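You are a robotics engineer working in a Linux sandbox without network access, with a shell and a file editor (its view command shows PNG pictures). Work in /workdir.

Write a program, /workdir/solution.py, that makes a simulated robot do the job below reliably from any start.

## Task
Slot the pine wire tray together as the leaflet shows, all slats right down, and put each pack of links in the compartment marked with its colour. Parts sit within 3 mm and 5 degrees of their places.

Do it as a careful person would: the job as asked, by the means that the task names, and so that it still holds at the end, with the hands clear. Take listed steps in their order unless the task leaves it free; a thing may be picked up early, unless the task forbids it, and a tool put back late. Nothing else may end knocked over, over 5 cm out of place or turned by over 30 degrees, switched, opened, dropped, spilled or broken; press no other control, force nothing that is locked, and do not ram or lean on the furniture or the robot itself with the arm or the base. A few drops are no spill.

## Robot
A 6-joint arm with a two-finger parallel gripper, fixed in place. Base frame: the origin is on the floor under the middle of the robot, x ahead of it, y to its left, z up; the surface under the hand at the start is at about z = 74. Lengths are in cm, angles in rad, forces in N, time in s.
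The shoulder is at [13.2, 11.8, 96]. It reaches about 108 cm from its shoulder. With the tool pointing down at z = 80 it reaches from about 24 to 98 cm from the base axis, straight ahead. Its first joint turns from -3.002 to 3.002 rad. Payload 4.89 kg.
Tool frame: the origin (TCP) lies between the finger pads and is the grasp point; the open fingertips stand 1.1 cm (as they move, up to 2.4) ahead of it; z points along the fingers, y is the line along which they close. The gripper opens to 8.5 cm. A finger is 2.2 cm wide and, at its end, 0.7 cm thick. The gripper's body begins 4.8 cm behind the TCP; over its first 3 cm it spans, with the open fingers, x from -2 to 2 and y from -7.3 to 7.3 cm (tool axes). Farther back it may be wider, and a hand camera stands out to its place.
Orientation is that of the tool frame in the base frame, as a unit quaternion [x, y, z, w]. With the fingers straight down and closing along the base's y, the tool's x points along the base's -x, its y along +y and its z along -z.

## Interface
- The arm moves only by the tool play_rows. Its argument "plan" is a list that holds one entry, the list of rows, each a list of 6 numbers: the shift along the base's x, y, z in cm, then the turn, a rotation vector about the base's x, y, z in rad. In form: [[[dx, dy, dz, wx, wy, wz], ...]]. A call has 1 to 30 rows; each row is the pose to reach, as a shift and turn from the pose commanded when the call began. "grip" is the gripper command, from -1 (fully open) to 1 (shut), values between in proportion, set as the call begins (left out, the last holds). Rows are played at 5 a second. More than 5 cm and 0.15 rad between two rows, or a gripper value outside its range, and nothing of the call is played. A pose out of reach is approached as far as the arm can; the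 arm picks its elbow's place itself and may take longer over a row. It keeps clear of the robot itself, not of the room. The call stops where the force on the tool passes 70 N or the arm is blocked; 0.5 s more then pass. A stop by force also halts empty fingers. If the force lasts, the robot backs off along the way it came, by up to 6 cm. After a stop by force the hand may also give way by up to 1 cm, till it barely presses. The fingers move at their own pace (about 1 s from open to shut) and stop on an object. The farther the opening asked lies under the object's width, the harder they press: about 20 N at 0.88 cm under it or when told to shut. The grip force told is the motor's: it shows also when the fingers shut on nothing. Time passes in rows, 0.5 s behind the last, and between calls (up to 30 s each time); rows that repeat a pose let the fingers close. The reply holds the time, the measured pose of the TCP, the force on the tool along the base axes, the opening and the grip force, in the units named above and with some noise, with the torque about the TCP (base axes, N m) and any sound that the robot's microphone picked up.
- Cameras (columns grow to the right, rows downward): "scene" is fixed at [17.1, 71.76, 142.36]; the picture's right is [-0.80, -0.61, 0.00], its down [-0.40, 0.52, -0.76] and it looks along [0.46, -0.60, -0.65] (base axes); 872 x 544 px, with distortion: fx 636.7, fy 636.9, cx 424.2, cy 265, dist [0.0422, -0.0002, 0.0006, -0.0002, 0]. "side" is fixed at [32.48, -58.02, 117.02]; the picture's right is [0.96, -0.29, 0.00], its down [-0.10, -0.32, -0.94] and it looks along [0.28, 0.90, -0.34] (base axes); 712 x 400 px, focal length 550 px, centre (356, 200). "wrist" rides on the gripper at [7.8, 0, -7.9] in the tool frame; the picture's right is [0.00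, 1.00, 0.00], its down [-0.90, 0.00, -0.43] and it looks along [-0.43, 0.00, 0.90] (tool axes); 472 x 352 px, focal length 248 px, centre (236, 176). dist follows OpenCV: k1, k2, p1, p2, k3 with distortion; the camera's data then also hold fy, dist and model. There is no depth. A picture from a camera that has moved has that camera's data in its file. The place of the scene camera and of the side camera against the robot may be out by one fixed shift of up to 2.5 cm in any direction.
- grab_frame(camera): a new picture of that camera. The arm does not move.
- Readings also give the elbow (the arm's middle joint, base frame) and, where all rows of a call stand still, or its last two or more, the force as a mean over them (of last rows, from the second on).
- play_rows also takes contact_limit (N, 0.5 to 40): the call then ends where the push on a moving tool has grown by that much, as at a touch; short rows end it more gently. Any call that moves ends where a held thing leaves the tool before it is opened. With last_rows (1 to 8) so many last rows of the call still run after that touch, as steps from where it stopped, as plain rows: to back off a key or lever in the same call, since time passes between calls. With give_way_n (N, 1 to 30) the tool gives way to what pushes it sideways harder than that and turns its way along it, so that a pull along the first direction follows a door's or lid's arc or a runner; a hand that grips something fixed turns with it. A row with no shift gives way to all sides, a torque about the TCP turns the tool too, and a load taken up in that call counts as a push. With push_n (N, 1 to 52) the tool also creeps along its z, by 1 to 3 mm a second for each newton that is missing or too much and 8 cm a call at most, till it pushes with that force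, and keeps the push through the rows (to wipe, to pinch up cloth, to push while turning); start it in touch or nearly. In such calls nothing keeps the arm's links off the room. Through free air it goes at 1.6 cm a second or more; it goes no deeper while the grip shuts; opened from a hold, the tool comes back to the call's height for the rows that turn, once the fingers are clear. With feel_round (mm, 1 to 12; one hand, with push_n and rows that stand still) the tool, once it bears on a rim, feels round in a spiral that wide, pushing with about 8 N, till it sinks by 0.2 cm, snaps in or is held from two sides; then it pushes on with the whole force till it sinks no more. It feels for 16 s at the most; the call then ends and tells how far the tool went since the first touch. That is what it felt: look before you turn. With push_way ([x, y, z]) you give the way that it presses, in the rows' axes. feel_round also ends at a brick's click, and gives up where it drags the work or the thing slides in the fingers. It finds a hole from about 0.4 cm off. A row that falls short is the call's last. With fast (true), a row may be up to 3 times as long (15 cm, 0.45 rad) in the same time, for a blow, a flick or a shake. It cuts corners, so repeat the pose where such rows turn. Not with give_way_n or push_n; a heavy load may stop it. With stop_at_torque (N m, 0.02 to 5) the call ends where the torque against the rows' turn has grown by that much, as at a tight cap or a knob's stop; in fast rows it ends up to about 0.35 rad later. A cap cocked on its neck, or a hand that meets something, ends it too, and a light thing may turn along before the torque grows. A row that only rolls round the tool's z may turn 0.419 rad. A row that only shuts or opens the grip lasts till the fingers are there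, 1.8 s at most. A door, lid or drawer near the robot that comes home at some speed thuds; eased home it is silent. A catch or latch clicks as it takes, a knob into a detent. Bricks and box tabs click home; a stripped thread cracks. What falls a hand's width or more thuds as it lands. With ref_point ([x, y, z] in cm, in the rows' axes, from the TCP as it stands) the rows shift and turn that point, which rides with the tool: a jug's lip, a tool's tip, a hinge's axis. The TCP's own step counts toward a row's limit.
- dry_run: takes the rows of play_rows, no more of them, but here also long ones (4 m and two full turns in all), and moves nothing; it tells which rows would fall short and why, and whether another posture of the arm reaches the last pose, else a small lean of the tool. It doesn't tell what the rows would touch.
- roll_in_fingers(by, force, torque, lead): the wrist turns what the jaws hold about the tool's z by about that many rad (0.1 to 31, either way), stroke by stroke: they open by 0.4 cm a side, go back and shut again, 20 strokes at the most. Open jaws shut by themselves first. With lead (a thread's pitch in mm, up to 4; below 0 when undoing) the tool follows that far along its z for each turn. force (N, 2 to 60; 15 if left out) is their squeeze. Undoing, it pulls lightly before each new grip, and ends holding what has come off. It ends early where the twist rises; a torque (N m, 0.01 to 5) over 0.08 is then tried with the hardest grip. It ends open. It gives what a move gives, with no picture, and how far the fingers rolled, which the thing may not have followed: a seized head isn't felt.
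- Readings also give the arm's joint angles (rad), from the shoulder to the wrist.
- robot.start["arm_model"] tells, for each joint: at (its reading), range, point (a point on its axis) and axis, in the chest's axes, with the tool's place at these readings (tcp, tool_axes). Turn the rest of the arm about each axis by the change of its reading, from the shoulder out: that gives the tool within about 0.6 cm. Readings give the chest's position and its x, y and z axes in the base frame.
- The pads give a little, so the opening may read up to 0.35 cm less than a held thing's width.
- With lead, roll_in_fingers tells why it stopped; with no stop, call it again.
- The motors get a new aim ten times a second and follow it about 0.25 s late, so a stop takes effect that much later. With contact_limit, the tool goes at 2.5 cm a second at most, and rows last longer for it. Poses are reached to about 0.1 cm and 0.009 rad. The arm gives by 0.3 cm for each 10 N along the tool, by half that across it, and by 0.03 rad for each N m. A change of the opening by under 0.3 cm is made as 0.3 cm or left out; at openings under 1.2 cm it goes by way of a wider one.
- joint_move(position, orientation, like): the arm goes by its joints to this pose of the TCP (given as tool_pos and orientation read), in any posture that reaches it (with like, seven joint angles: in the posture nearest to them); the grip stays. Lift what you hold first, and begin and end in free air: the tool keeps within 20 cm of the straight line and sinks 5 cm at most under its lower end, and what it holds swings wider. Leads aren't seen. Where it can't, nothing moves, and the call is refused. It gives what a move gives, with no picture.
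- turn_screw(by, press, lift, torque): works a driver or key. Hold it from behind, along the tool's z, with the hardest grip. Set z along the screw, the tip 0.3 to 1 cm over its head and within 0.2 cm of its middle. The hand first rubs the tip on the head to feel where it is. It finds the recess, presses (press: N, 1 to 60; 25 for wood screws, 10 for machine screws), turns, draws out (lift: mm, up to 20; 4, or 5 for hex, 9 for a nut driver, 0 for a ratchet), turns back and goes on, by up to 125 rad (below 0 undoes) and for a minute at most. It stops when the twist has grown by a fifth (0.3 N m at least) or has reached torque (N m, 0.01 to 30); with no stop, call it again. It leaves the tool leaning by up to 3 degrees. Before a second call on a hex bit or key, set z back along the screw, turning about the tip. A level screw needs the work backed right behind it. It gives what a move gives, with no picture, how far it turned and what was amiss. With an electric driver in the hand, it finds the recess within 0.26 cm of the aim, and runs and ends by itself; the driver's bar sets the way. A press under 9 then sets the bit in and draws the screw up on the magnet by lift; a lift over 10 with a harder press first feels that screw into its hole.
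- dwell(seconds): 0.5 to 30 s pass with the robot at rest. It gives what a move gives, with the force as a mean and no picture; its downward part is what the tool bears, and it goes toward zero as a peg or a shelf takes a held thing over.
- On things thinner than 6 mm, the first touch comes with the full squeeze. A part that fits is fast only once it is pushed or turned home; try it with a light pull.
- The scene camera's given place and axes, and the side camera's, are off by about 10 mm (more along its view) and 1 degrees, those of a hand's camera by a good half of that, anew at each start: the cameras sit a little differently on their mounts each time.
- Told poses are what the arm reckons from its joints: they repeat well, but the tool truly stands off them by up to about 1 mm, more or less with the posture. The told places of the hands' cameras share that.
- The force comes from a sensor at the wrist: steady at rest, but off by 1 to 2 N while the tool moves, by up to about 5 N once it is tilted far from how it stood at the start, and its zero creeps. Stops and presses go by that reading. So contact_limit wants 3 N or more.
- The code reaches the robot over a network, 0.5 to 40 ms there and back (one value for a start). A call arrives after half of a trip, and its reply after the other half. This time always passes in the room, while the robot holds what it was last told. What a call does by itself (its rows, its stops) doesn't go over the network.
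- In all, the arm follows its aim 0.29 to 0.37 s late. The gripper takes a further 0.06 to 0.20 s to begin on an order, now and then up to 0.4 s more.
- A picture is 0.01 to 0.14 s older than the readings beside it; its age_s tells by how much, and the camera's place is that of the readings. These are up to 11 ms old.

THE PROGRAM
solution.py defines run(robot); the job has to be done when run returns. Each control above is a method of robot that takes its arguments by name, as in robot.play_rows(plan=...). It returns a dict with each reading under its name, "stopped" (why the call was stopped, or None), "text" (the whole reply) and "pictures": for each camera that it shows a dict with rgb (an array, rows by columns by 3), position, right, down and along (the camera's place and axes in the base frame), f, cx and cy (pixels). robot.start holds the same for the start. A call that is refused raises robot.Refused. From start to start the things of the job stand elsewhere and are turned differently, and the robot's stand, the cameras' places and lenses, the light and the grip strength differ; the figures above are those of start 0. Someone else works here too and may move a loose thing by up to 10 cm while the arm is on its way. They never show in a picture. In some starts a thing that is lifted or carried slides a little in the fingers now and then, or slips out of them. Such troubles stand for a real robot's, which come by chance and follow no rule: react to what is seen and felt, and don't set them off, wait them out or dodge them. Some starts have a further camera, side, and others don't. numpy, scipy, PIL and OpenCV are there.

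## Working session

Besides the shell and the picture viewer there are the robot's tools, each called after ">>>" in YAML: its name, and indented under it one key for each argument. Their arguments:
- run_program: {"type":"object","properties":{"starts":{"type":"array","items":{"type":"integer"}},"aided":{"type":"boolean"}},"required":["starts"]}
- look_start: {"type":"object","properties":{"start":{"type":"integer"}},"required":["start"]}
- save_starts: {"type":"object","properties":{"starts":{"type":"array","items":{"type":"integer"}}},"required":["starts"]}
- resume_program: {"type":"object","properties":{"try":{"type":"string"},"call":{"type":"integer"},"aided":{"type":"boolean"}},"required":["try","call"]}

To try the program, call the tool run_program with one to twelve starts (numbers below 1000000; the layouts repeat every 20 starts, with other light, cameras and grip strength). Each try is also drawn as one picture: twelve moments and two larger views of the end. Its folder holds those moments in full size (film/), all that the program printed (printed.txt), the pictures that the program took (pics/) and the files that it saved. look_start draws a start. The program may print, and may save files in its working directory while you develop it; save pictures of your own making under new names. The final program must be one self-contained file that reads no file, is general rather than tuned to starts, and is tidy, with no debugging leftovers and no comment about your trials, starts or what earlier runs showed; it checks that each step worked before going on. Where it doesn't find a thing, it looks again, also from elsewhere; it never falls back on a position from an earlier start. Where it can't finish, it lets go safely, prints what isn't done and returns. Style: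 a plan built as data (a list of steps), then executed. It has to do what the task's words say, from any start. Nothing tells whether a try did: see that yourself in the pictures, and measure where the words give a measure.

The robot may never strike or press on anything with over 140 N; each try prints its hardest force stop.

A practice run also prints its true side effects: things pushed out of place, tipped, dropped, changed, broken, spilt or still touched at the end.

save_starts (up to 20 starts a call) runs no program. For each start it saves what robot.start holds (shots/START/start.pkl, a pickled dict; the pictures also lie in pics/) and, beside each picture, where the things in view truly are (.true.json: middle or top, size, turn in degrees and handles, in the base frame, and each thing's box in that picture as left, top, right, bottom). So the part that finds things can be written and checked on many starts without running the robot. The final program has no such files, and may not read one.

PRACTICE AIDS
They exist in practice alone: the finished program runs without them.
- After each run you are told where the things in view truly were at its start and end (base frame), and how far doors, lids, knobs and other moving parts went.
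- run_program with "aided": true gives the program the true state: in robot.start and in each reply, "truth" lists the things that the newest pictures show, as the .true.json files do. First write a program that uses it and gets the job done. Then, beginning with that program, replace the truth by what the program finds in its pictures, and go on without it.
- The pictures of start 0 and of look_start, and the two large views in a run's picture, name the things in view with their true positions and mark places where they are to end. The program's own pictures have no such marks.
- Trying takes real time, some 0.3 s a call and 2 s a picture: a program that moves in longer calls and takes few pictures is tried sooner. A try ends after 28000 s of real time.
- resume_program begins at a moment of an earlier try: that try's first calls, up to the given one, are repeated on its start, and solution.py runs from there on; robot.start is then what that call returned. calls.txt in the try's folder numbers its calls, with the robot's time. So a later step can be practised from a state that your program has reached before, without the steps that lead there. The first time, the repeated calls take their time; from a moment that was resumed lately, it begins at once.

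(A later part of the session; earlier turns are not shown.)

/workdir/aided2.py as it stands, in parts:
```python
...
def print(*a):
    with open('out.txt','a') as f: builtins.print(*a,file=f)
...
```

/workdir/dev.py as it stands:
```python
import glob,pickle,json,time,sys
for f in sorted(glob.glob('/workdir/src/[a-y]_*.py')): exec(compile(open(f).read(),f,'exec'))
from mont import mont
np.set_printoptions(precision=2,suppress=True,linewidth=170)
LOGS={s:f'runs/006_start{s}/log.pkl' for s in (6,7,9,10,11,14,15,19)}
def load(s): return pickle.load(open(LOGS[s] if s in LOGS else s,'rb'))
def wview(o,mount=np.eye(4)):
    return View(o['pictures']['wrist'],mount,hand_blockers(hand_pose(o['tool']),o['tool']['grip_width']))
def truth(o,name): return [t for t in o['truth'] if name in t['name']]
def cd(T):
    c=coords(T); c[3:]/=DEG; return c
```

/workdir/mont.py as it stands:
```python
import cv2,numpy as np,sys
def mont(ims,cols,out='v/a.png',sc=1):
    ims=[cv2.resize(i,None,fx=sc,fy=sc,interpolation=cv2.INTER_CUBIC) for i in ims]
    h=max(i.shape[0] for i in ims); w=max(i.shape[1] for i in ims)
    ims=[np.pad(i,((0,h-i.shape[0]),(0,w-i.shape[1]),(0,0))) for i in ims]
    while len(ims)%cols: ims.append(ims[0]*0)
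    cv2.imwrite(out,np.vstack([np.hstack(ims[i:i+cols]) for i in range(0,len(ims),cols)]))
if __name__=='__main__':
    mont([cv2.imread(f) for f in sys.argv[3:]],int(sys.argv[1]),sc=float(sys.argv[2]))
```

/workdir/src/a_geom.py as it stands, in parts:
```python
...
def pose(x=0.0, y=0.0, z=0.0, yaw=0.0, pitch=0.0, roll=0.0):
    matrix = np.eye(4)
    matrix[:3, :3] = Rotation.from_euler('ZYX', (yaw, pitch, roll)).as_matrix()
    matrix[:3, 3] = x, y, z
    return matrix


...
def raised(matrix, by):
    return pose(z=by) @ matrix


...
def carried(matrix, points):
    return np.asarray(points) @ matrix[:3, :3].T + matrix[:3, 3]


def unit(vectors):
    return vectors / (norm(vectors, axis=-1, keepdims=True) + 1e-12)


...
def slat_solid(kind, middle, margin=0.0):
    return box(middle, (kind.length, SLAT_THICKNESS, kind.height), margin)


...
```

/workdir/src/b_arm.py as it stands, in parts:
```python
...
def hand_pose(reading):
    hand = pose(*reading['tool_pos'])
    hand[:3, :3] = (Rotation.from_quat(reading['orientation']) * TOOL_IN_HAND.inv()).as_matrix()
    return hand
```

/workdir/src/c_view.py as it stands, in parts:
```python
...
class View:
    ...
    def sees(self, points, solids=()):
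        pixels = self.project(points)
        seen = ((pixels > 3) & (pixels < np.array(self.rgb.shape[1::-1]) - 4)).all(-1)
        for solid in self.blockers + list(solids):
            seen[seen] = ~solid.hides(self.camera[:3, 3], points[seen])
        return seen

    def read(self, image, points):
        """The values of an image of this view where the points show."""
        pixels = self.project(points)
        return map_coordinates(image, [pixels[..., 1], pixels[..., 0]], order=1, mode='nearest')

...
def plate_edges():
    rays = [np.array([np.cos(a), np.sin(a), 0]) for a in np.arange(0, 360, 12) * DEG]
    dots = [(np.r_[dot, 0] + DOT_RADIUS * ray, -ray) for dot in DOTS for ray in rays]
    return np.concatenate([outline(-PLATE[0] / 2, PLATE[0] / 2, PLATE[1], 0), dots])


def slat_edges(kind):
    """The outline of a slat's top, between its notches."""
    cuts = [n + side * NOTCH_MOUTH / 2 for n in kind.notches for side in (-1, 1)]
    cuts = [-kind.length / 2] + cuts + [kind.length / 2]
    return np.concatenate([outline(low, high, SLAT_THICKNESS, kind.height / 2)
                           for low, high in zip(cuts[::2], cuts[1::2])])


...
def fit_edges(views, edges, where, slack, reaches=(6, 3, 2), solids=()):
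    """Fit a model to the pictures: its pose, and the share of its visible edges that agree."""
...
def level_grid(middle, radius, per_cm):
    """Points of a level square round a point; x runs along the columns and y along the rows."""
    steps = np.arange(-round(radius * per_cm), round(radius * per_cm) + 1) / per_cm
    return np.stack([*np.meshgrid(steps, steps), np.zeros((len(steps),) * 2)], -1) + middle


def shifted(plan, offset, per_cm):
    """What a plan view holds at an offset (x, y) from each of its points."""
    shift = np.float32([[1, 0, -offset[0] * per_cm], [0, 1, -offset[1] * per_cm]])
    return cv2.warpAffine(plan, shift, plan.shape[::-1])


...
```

```bash
cd /workdir && cat > src/d_find.py <<'E'
def plan_view(views, grid, image_of):
    """The mean of what the views show on a level grid; NaN where none of them sees it."""
    weights = [view.sees(grid) / norm(grid - view.camera[:3, 3], axis=-1) ** 2 for view in views]
    total = sum(weight * view.read(image_of(view), grid) for weight, view in zip(weights, views))
    return np.float32(total / np.where(sum(weights) > 0, sum(weights), np.nan))


def find_board(views, plate):
    """The pose of the kit's board, known by the thin wooden line round its mat, or None."""
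    per_cm, radius = 5, 52
    level = raised(plate, -PLATE[2])
    steps = np.arange(-radius * per_cm, radius * per_cm + 1) / per_cm
    plan = plan_view(views, carried(level, level_grid(0, radius, per_cm)), lambda view: np.log(view.rgb[..., 0] + 20))
    best, found = 0.5, None
    for yaw in np.arange(-15, 15.1, 0.25) * DEG:
        turned = turned_plan(plan, yaw)
        scores, middle = [], []
        for image, size in ((turned, BOARD[0]), (turned.T, BOARD[1])):
            line = image - np.maximum(np.roll(image, 3, 1), np.roll(image, -3, 1))
            share = (line > 0.05).sum(0) / np.clip(np.isfinite(line).sum(0), 100, per_cm * (sum(BOARD[:2]) - size))
            both = np.sqrt(np.interp(steps - size / 2, steps, share, 0, 0) * np.interp(steps + size / 2, steps, share, 0, 0))
            scores.append(both.max())
            middle.append(steps[both.argmax()])
        if np.mean(scores) > best:
            best, found = np.mean(scores), level @ pose(*middle, yaw=yaw)
    return found,best


# ---------------------------------------------------------------------------- finding slats

def turned_plan(plan, yaw):
    """A plan view in a frame that is turned by yaw about its middle."""
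    middle = (len(plan) - 1) / 2
    turn = cv2.getRotationMatrix2D((middle, middle), yaw / DEG, 1)
    return cv2.warpAffine(plan, turn, plan.shape, borderValue=np.nan)


def light_rectangles(views, middle, radius, length, width, count):
    """Poses of the likeliest light rectangles of a size in the level plane through a point."""
    per_cm = 5
    grid = level_grid(middle, radius, per_cm)
    plan = plan_view(views, grid, lambda view: np.log(view.pale + 20))
    guesses = []
    for yaw in np.arange(-90, 90, 1) * DEG:
        turned = turned_plan(plan, yaw)
        scores = 0
        for offset, window, weight in (((0, width / 2), (length, 0), 0.7), ((length / 2, 0), (0, width), 0.3)):
            offset, window = np.array(offset), [int(w * per_cm) | 1 for w in window]
            fall = np.nan_to_num(shifted(turned, -0.25 * unit(offset), per_cm) - shifted(turned, 0.25 * unit(offset), per_cm))
            scores += weight * np.minimum(*(shifted(cv2.blur(np.tanh(4 * side * fall), window), side * offset, per_cm)
                                            for side in (-1, 1)))
        peaks = (scores == cv2.dilate(scores, np.ones((11, 41)))) & (scores > 0.2)
        guesses += [(score, pose(*middle, yaw) @ pose(*(place - middle))) for score, place in zip(scores[peaks], grid[peaks])]
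    found = []
    for score, guess in sorted(guesses, key=lambda g: -g[0]):
        if len(found) < count and all(abs(carried(inv(other), guess[:3, 3])[1]) > 1.5 or norm((other - guess)[:3, 3]) > length / 2 for _,other in found):
            found.append((score,guess))
    return found


E
cat > t3.py <<'E'
from dev import *
M=pickle.load(open('M.pkl','rb'))
for s in list(LOGS)[:int(sys.argv[1])]:
    L=load(s); t=time.time(); m,P=M[s]
    V=[wview(L[i],m) for i in (0,6,7)]
    B=np.array(truth(L[0],'floor')[0]['centre'])+[-3.5,0,-.7]
    b,sc=find_board(V,P); print(s,'board',cd(b)[:4]-np.r_[B,0],sc,time.time()-t)
    for kind in (LONG,SHORT):
        for sc,g in light_rectangles(V,B+[0,0,kind.height],40,kind.length,.6,6):
            T,ag=fit_edges(V,slat_edges(kind),raised(g,-kind.height/2),(.5,.5,0,.03,0,0),(3,2))
            print('  ',kind.name,round(sc,2),cd(g)[:4]-np.r_[B,0],cd(T)[:4]-np.r_[B,0],round(ag,2))
    print(time.time()-t)
E
python t3.py 3
```

```text
6 board [ 0.06  0.01  0.   -0.05] 0.8092839998400536 0.6050417423248291
   long slat 0.95 [ 0.  24.4  5.8  0. ] [-0.07 24.51  2.9  -0.04] 0.98
   long slat 0.93 [ 0.  20.   5.8  0. ] [-0.06 20.01  2.9  -0.02] 0.96
   long slat 0.81 [ 0.  29.   5.8  0. ] [-0.06 29.01  2.9   0.04] 0.98
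   long slat 0.52 [ -6.04   2.49   5.8  -89.  ] [ -6.11   2.18   2.9  -89.9 ] 0.43
   long slat 0.51 [ -1.  -29.8   5.8   0. ] [ -0.97 -29.81   2.9   -0.03] 0.4
   long slat 0.46 [  4.  -22.    5.8   0. ] [  3.98 -22.07   2.9   -0.12] 0.33
   short slat 0.98 [  0. -22.   5.   0.] [ -0.06 -21.98   2.5   -0.04] 0.99
   short slat 0.98 [  0. -30.   5.   0.] [ -0.06 -29.99   2.5    0.04] 1.0
   short slat 0.98 [  0. -18.   5.   0.] [ -0.07 -17.98   2.5   -0.06] 1.0
   short slat 0.97 [  0. -26.   5.   0.] [ -0.06 -25.98   2.5    0.02] 1.0
   short slat 0.7 [ 5.17 24.49  5.    1.  ] [ 5.46 24.51  2.5  -0.11] 0.55
   short slat 0.65 [ 5.15 19.91  5.   -1.  ] [ 5.29 19.88  2.5  -0.04] 0.59
3.5363998413085938
7 board [0.07 0.07 0.   0.06] 0.8273593313374714 0.5581960678100586
   long slat 0.97 [ 0.  24.6  5.8  0. ] [-0.05 24.58  2.9   0.12] 1.0
   long slat 0.89 [ 0.  20.   5.8  0. ] [-0.05 20.07  2.9   0.13] 1.0
   long slat 0.87 [ 0.  29.   5.8  0. ] [-0.05 29.08  2.9   0.13] 1.0
   long slat 0.56 [ -6.2  -0.8   5.8 -90. ] [ -6.16  -0.58   2.9  -90.02] 0.45
   long slat 0.53 [  4.  -29.8   5.8   0. ] [  3.7  -29.77   2.9    0.06] 0.38
   long slat 0.48 [  8.6  -2.6   5.8 -90. ] [  8.69  -2.6    2.9  -89.97] 0.41
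   short slat 0.98 [  0. -18.   5.   0.] [ -0.04 -17.93   2.5    0.04] 1.0
   short slat 0.98 [  0. -22.   5.   0.] [ -0.03 -21.92   2.5    0.02] 1.0
   short slat 0.97 [  0. -30.   5.   0.] [ -0.03 -29.93   2.5    0.18] 1.0
   short slat 0.96 [  0. -26.   5.   0.] [ -0.02 -25.92   2.5    0.1 ] 1.0
   short slat 0.76 [ 5.6 24.6  5.   0. ] [ 5.61 24.61  2.5   0.01] 0.58
   short slat 0.71 [ 5.8 20.   5.   0. ] [ 5.82 19.97  2.5   0.12] 0.6
3.3432514667510986
9 board [ 0.08 -0.    0.    0.26] 0.8455645276291953 0.5768802165985107
   long slat 0.96 [ 0.  24.4  5.8  0. ] [-0.02 24.49  2.9   0.04] 1.0
   long slat 0.9 [ 0.  20.   5.8  0. ] [-0.03 19.99  2.9   0.03] 0.98
   long slat 0.82 [ 0.  29.   5.8  0. ] [-0.03 28.99  2.9   0.05] 1.0
   long slat 0.57 [  8.63  -1.65   5.8  -89.  ] [  8.62  -1.28   2.9  -89.89] 0.41
   long slat 0.52 [  3.6 -29.8   5.8   0. ] [  3.72 -29.87   2.9    0.02] 0.37
   long slat 0.49 [-6.17  1.71  5.8  89.  ] [-6.16  1.71  2.9  90.07] 0.41
   short slat 0.98 [  0. -22.   5.   0.] [ -0.02 -22.02   2.5    0.01] 1.0
   short slat 0.98 [  0. -26.   5.   0.] [ -0.01 -26.02   2.5    0.09] 1.0
   short slat 0.98 [  0. -18.   5.   0.] [ -0.04 -18.02   2.5    0.06] 0.99
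   short slat 0.97 [  0. -30.   5.   0.] [ -0.03 -30.04   2.5    0.16] 1.0
   short slat 0.73 [ 5.63 24.51  5.   -1.  ] [ 5.85 24.51  2.5  -0.01] 0.55
   short slat 0.66 [ 5.65 19.9   5.    1.  ] [ 5.8  19.88  2.5   0.04] 0.61
3.3694169521331787
```

```bash
cd /workdir && cat > t4.py <<'E'
from dev import *
M=pickle.load(open('M.pkl','rb'))
SEATS=[(LONG,pose(x,0,5-2.9,90*DEG)) for x in (7.6,0,-7.6)]+[(SHORT,pose(0,y,2.5)) for y in (11.4,-11.4,3.8,-3.8)]
def moved(edges,T): return np.stack([carried(T,edges[:,0]),edges[:,1]@T[:3,:3].T],1)
for s in map(int,sys.argv[1:]):
    L=load(s); m,P=M[s]; k=-1
    B=np.array(truth(L[0],'floor')[0]['centre'])+[-3.5,0,-.7]
    for i,o in enumerate(L):
        if 'wrist' not in o['pictures'] or i<8: continue
        tag=o['tag']; v=wview(o,m); H=hand_pose(o['tool'])
        if 'above' in tag: k+=1
        isslat=tag.split()[0] in('long','short')
        n=k if isslat else 7
        out=f'{s} {i} {tag:12}'
        solids=[slat_solid(kd,P@T) for kd,T in SEATS[:n]]
        if isslat and 'above' not in tag:
            kind=SEATS[k][0]
            G=pose(0,0,-1.9) if kind is LONG else pose(1.9,0,-1.8)
            v.blockers=v.blockers[2:]
            T,ag=fit_edges([v],slat_edges(kind),H@G,(.5,.1,.3,.01,.03,0),(10,3,2))
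            T2,ag=fit_edges([v],slat_edges(kind),H@G,(.5,.1,0,.01,0,0),(10,3,2))
            tt=min(truth(o,kind.name.split()[0]),key=lambda t:norm(t['centre']-H[:3,3]))
            out+=f" held {cd(inv(G)@inv(H)@T)[:5]} {cd(inv(G)@inv(H)@T2)[[0,1,3]]} {ag:.2f} tr {carried(inv(H@G),tt['centre']).round(1)}"
            v=wview(o,m); v.blockers.append(slat_solid(kind,H@G,.15))
        if tag.split()[-1] in('over','hover','floor','out'):
            E=np.concatenate([plate_edges()]+[moved(slat_edges(kd),T) for kd,T in SEATS[:n]])
            T,ag=fit_edges([v],E,P,(.5,.5,0,.03,0,0),(5,2),solids)
            f=truth(o,'floor')
            out+=f" tray {(cd(T)[:4]-np.r_[B+[3.5,0,1.4],0])[[0,1,3]]} {ag:.2f} {(f[0]['centre']-B-[3.5,0,.7])[:2] if f else ''}"
        if len(out)>22 and (isslat or 'over' in tag): print(out)
E
python t4.py 6 14
```

```text
6 9 long grip    held [-0.03  0.03  0.11  0.07 -0.66] [-0.04  0.02  0.04] 0.92 tr [ 0.1 -0.  -0. ]
6 10 long over    held [-1.37  0.06  0.36 -0.18 13.  ] [-0.03  0.04  1.01] 0.58 tr [ 0.1 -0.   0.1] tray [-0.04  0.    0.02] 0.85 [0. 0.]
6 12 long hover   held [ 0.06  0.02  0.2   0.   -2.05] [-0.02  0.01 -0.05] 0.94 tr [0. 0. 0.] tray [-0.04 -0.   -0.  ] 0.73 [0. 0.]
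6 14 long grip    held [-0.03  0.01  0.12  0.09 -1.05] [-0.06  0.01  0.06] 0.92 tr [ 0. -0.  0.]
6 15 long over    held [-1.51 -0.06  0.4  -1.51 14.27] [-0.05 -0.    0.47] 0.50 tr [0.1 0.  0.1] tray [-0.02 -0.   -0.03] 0.87 [0. 0.]
6 17 long hover   held [ 0.    0.01 -0.02  0.09 -0.34] [-0.04  0.01  0.08] 0.94 tr [ 0.1 -0.   0.1] tray [-0.01  0.01  0.01] 0.80 [0. 0.]
6 19 long grip    held [-0.09  0.    0.06 -0.    0.2 ] [-0.05  0.   -0.  ] 0.97 tr [ 0. -0.  0.]
6 20 long over    held [-0.09  0.02  0.18  0.07 -0.39] [-0.04  0.01 -0.09] 0.47 tr [0.  0.  0.1] tray [-0.02 -0.01 -0.06] 0.88 [0. 0.]
6 22 long hover   held [ 0.02  0.02  0.23 -0.03 -1.66] [-0.02  0.01 -0.08] 0.89 tr [0.  0.  0.1] tray [-0.01 -0.   -0.04] 0.70 [0. 0.]
6 24 short grip   held [-0.09  0.02 -0.07  0.02  0.64] [-0.06  0.03  0.04] 1.00 tr [-0. -0.  0.]
6 25 short over   held [-0.06  0.02 -0.1  -0.07  0.26] [-0.05  0.02 -0.08] 0.83 tr [0.  0.1 0. ] tray [-0.02  0.01 -0.07] 0.86 [0. 0.]
6 27 short hover  held [-0.07 -0.   -0.05 -0.08  0.35] [-0.05 -0.   -0.09] 0.83 tr [-0.   0.1  0. ] tray [-0.01 -0.01 -0.07] 0.84 [0. 0.]
6 29 short grip   held [-0.08  0.01  0.02 -0.08  0.4 ] [-0.06  0.01 -0.07] 1.00 tr [-0.  -0.   0.1]
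6 30 short over   held [-0.14 -0.06  2.13 -0.2   0.18] [-0.03 -0.01 -0.03] 0.62 tr [0. 0. 0.] tray [-0.02  0.02  0.03] 0.84 [0. 0.]
6 32 short hover  held [-0.05  0.02 -0.04  0.    0.62] [-0.02  0.02  0.  ] 0.67 tr [-0.   0.1  0. ] tray [ 0.    0.01 -0.  ] 0.83 [0. 0.]
6 34 short grip   held [-0.06  0.03  0.01 -0.08  0.53] [-0.03  0.03 -0.09] 1.00 tr [ 0. -0.  0.]
6 35 short over   held [-0.07  0.03 -0.11 -0.03  1.2 ] [-0.02  0.03 -0.01] 0.74 tr [ 0.  0. -0.] tray [-0.02  0.06 -0.06] 0.89 [0. 0.]
6 37 short hover  held [-0.06  0.03 -0.12 -0.02  0.74] [-0.03  0.03 -0.03] 0.83 tr [ 0.  0. -0.] tray [-0.04  0.06 -0.06] 0.86 [0. 0.]
6 39 short grip   held [-0.09  0.01 -0.03  0.05  0.54] [-0.06  0.01  0.06] 1.00 tr [0. 0. 0.]
6 40 short over   held [-0.08  0.01 -0.08  0.03  0.7 ] [-0.05  0.01  0.04] 0.72 tr [0. 0. 0.] tray [-0.02  0.05 -0.02] 0.89 [0. 0.]
6 42 short hover  held [-0.09 -0.01 -0.07 -0.03  0.51] [-0.06 -0.01 -0.03] 0.76 tr [0. 0. 0.] tray [-0.03  0.05 -0.05] 0.84 [0. 0.]
6 48 black over   tray [-0.02  0.08 -0.19] 0.80 [0. 0.]
6 55 white over   tray [-0.    0.03 -0.01] 0.79 [0. 0.]
6 65 yellow over  tray [-0.    0.03 -0.07] 0.79 [0. 0.]
6 72 red over     tray [-0.01  0.04  0.1 ] 0.79 [0. 0.]
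6 79 blue over    tray [-0.02  0.03 -0.11] 0.78 [0. 0.]
14 9 long grip    held [-0.51 -0.05  0.43  0.5   3.91] [ 0.01 -0.    0.11] 0.69 tr [0.  0.1 0. ]
14 10 long over    held [-0.01  0.01  0.31 -0.12 -1.31] [0.01 0.03 0.01] 0.72 tr [ 0.2  0.  -0. ] tray [ 0.1  -0.09 -0.18] 0.85 [0. 0.]
14 12 long hover   held [ 0.08  0.    0.26 -0.16 -2.47] [-0.01  0.02  0.02] 0.97 tr [ 0.2 -0.   0.1] tray [ 0.02 -0.08 -0.08] 0.74 [0. 0.]
14 14 long grip    held [0.01 0.02 0.07 0.08 0.21] [0.06 0.03 0.03] 0.75 tr [ 0.   0.2 -0. ]
14 15 long over    held [ 0.07  0.02  0.13  0.02 -0.73] [0.06 0.03 0.11] 0.75 tr [ 0.3  0.1 -0. ] tray [ 0.05 -0.05 -0.11] 0.89 [0. 0.]
14 17 long hover   held [ 0.07 -0.    0.11 -0.02 -0.55] [0.08 0.   0.04] 1.00 tr [ 0.3  0.  -0. ] tray [ 0.07 -0.08 -0.14] 0.80 [0. 0.]
14 19 long grip    held [-0.77  0.06 -0.02  1.1   9.2 ] [0.02 0.05 0.02] 0.75 tr [-0.   0.1  0.1]
14 20 long over    held [-0.01  0.03  0.3  -0.09 -1.5 ] [ 0.    0.05 -0.06] 0.97 tr [0.2 0.  0. ] tray [ 0.07 -0.06 -0.09] 0.66 [0. 0.]
14 22 long hover   held [ 0.03  0.03  0.31 -0.01 -1.69] [0.03 0.05 0.09] 0.92 tr [0.2 0.  0. ] tray [ 0.01 -0.08 -0.07] 0.50 [0. 0.]
14 24 short grip   held [-0.    0.03  0.15 -0.12 -0.15] [ 0.    0.04 -0.13] 0.96 tr [0.  0.2 0. ]
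14 25 short over   held [-0.1  -0.04  0.86  0.11  0.56] [-0.01  0.07  0.72] 0.52 tr [-0.1  0.2  0.1] tray [ 0.05 -0.09 -0.08] 0.69 [0. 0.]
14 27 short hover  held [-0.07 -0.04  0.77  0.14  0.69] [0.03 0.02 0.03] 0.59 tr [-0.1  0.1  0. ] tray [ 0.07 -0.08 -0.09] 0.65 [0. 0.]
14 29 short grip   held [-0.04  0.04  0.08 -0.06 -0.17] [-0.05  0.04 -0.06] 1.00 tr [-0.   0.1  0.1]
14 30 short over   held [-0.17  0.01  0.27  0.13  1.25] [-0.07  0.   -0.24] 0.70 tr [-0.1  0.1  0.1] tray [ 0.03 -0.06 -0.08] 0.85 [0.  0.1]
14 32 short hover  held [-0.17  0.01  0.38  0.07  1.13] [-0.07  0.04 -0.13] 0.67 tr [-0.   0.2  0. ] tray [ 0.04 -0.05 -0.09] 0.80 [0.  0.1]
14 34 short grip   held [-0.01  0.02  0.1  -0.06 -0.18] [-0.01  0.02 -0.06] 1.00 tr [-0.   0.1  0. ]
14 35 short over   held [-0.19  0.    0.64  0.24  1.81] [-0.03  0.05 -0.03] 0.59 tr [-0.1  0.1  0. ] tray [ 0.04  0.03 -0.08] 0.91 [0.  0.1]
14 37 short hover  held [-0.16 -0.01  0.64  0.19  1.37] [-0.03  0.03 -0.1 ] 0.67 tr [-0.1  0.1  0. ] tray [ 0.05  0.02 -0.1 ] 0.86 [0.  0.1]
14 39 short grip   held [-0.06  0.03  0.16 -0.05 -0.23] [-0.06  0.05  0.02] 0.96 tr [-0.   0.1  0.1]
14 40 short over   held [-0.16 -0.02  0.62  0.28  2.06] [ 0.  -0.  -0.2] 0.63 tr [-0.1  0.1  0.1] tray [ 0.07  0.01 -0.09] 0.89 [0.  0.1]
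14 42 short hover  held [-0.21 -0.03  0.67  0.18  1.77] [-0.06  0.01 -0.1 ] 0.63 tr [-0.   0.1  0.1] tray [ 0.02 -0.   -0.11] 0.83 [0.  0.1]
14 48 black over   tray [ 0.09  0.   -0.04] 0.81 [0.  0.1]
14 55 white over   tray [ 0.03 -0.02 -0.01] 0.82 [0.  0.1]
14 62 green over   tray [ 0.03 -0.02 -0.06] 0.84 [0.  0.1]
14 69 yellow over  tray [ 0.   -0.03  0.07] 0.85 [0.  0.1]
14 79 blue over    tray [ 0.05  0.   -0.01] 0.81 [0.  0.1]
```

```bash
cd /workdir && cat > t5.py <<'E'
from dev import *
M=pickle.load(open('M.pkl','rb'))
ims=[]
for s in LOGS:
    L=load(s); m,P=M[s]
    for col in ('black','white','green','yellow','red','blue'):
      for tg in ('look2','out'):
        o=[o for o in L if o['tag']==col+' '+tg and 'wrist' in o['pictures']]
        if not o or not truth(o[-1],col): ims.append(np.zeros((201,141,3),np.uint8)); continue
        o=o[-1]; t=truth(o,col)[0]; v=wview(o,m)
        g=carried(pose(*t['centre'],(t['yaw']+90)*DEG),level_grid((0,0,.8),5,20))[:,30:-30]
        ims.append(np.dstack([v.read(v.rgb[...,k],g) for k in (2,1,0)]).astype(np.uint8))
mont(ims,12,sc=1)
E
python t5.py
```

```text
(no output)
```

View /workdir/v/a.png

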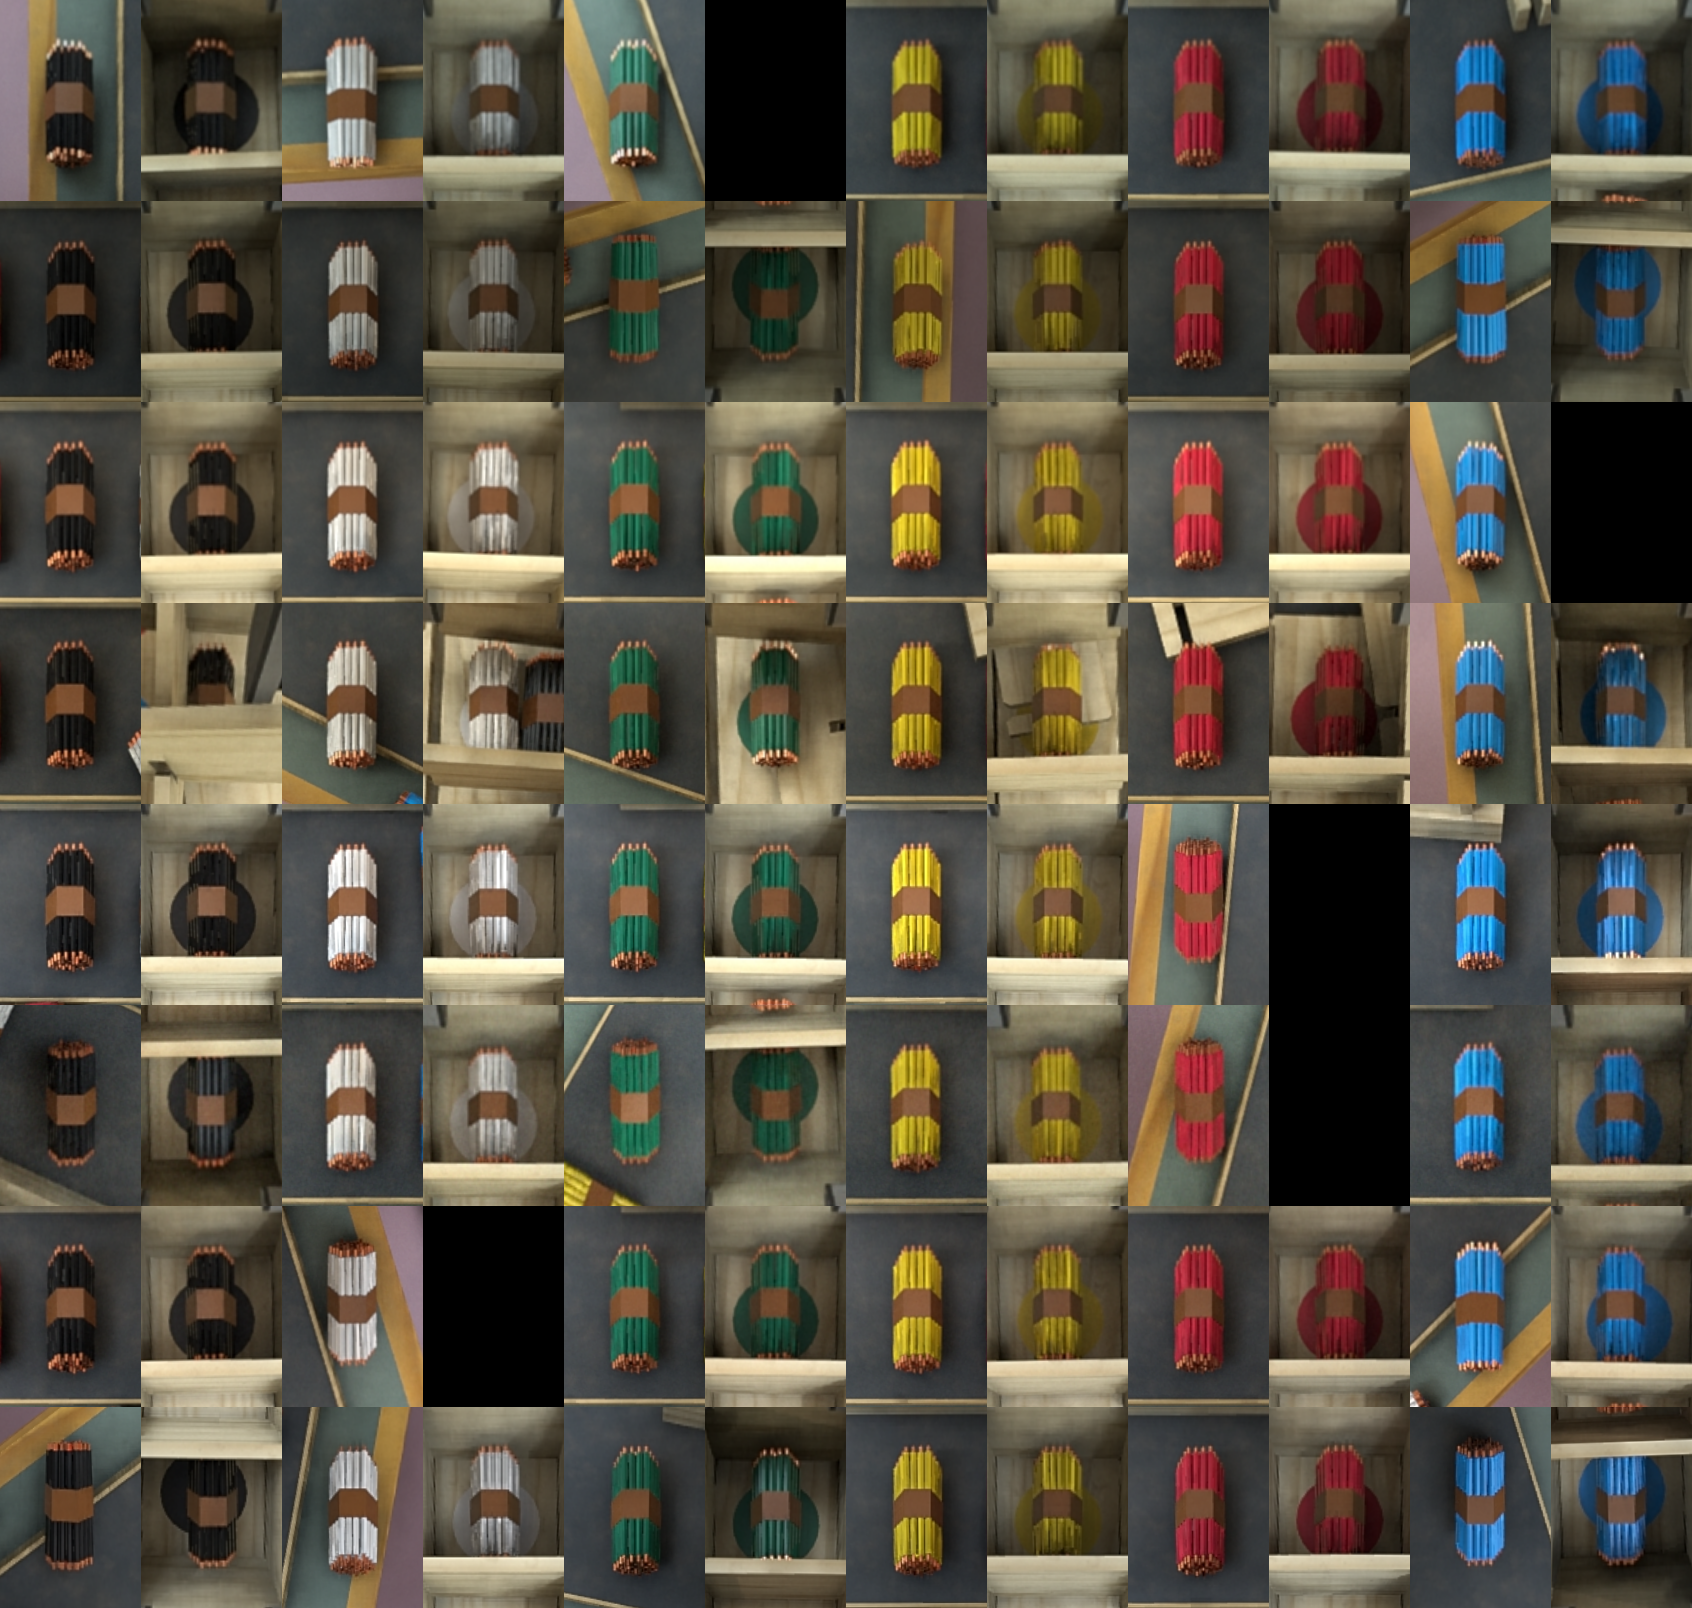

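```bash
cd /workdir && cat > t6.py <<'E'
from dev import *
M=pickle.load(open('M.pkl','rb'))
D={}
def add(k,v,pts,solids=()):
    ok=v.sees(pts,solids); im=cv2.GaussianBlur(v.rgb,(0,0),1)
    D.setdefault(k,[]).append(np.stack([v.read(im[...,c],pts[ok]) for c in range(3)],-1))
sec=[(y,min(1.125,(1.3-abs(y))*1.732)) for y in np.linspace(-.9,.9,9)]
SEATS=[(LONG,pose(x,0,5-2.9,90*DEG)) for x in (7.6,0,-7.6)]+[(SHORT,pose(0,y,2.5)) for y in (11.4,-11.4,3.8,-3.8)]
for s in LOGS:
    L=load(s); m,P=M[s]; walls=[slat_solid(k,P@T,.2) for k,T in SEATS]
    for col in ('black','white','green','yellow','red','blue'):
      for o in L:
        if o['tag'] not in (col+' look1',col+' look2',col+' out') or 'wrist' not in o['pictures'] or not truth(o,col) or (s==10 and 'out' in o['tag']): continue
        t=truth(o,col)[0]; v=wview(o,m); T=pose(*t['centre'],t['yaw']*DEG)
        if t['tilt']%60>3: continue
        add('band',v,carried(T,[(x,y,z) for x in (-.3,0,.3) for y,z in sec[1:-1]]),walls)
        add(col,v,carried(T,[(x,y,z) for x in (-2,-1.3,1.3,2) for y,z in sec[1:-1]]),walls)
        if 'out' in o['tag']: add('pine',v,carried(T,[(x,y,z) for x in (-3,3) for y in (-3.5,3.5) for z in (-1,0,1,2,3)]))
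        elif t['centre'][2]>76: add('mat',v,carried(T,[(x,y,-1.1) for x in (-2,0,2) for y in (-1.8,1.8,-2.5,2.5)]))
        if 'look' in o['tag']:
          add('table',v,carried(P,[(-21.5,y,-2.4) for y in range(-15,15,3)])); add('rim',v,carried(P,[(-23.7,y,-2.4) for y in range(-15,15,3)]))
cols=dict(band=(30,70,140),black=(0,0,0),white=(255,0,255),green=(0,160,0),yellow=(0,220,220),red=(0,0,255),blue=(255,100,0),pine=(120,200,170),mat=(150,150,150),table=(160,160,0),rim=(0,140,255))
im=np.full((800,1600,3),255,np.uint8)
for k,v in D.items():
    v=np.concatenate(v); hsv=cv2.cvtColor(np.float32(v[None]/255),cv2.COLOR_RGB2HSV)[0]
    h=(hsv[:,0]+60)%360-60
    print(f'{k:7}',len(v),'h',np.percentile(h,[2,10,50,90,98]).round(),'s',np.percentile(hsv[:,1],[2,10,50,90,98]),'v',np.percentile(hsv[:,2],[2,10,50,90,98]))
    for (hh,ss,vv) in hsv:
        cv2.circle(im,(int(400+400*ss*np.cos(hh*DEG)),int(400-400*ss*np.sin(hh*DEG))),1,cols[k],-1)
        cv2.circle(im,(int(800+800*ss),int(800-790*vv)),1,cols[k],-1)
cv2.imwrite('v/a.png',cv2.resize(im,None,fx=.8,fy=.8,interpolation=cv2.INTER_AREA))
E
python t6.py
```

```text
band    2583 h [21. 23. 25. 27. 28.] s [0.39 0.44 0.53 0.6  0.66] v [0.28 0.35 0.49 0.64 0.73]
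black   588 h [ -4.  28.  61. 217. 244.] s [0.01 0.03 0.08 0.19 0.28] v [0.04 0.06 0.1  0.16 0.21]
table   501 h [ -7.  37. 134. 168. 202.] s [0.09 0.11 0.13 0.47 0.74] v [0.22 0.3  0.48 0.63 0.78]
rim     369 h [ 18.  35.  38.  40. 133.] s [0.1  0.52 0.59 0.64 0.73] v [0.39 0.54 0.74 0.89 0.98]
pine    577 h [36. 39. 44. 51. 59.] s [0.15 0.19 0.26 0.4  0.47] v [0.14 0.21 0.45 0.9  1.  ]
white   560 h [ 15.  29.  45. 210. 223.] s [0.   0.01 0.05 0.12 0.17] v [0.36 0.49 0.71 0.92 0.99]
green   560 h [145. 151. 158. 162. 164.] s [0.39 0.52 0.67 0.75 0.8 ] v [0.17 0.25 0.37 0.48 0.54]
yellow  644 h [47. 48. 51. 54. 56.] s [0.74 0.77 0.81 0.87 0.9 ] v [0.35 0.47 0.64 0.84 0.92]
mat     816 h [ 17.  41. 152. 210. 221.] s [0.02 0.03 0.07 0.16 0.35] v [0.11 0.15 0.25 0.36 0.44]
red     588 h [-9. -9. -7. -4. -1.] s [0.67 0.72 0.76 0.81 0.83] v [0.31 0.42 0.61 0.8  0.91]
blue    504 h [192. 201. 204. 208. 211.] s [0.63 0.71 0.83 0.9  0.93] v [0.41 0.5  0.73 0.91 0.98]
```

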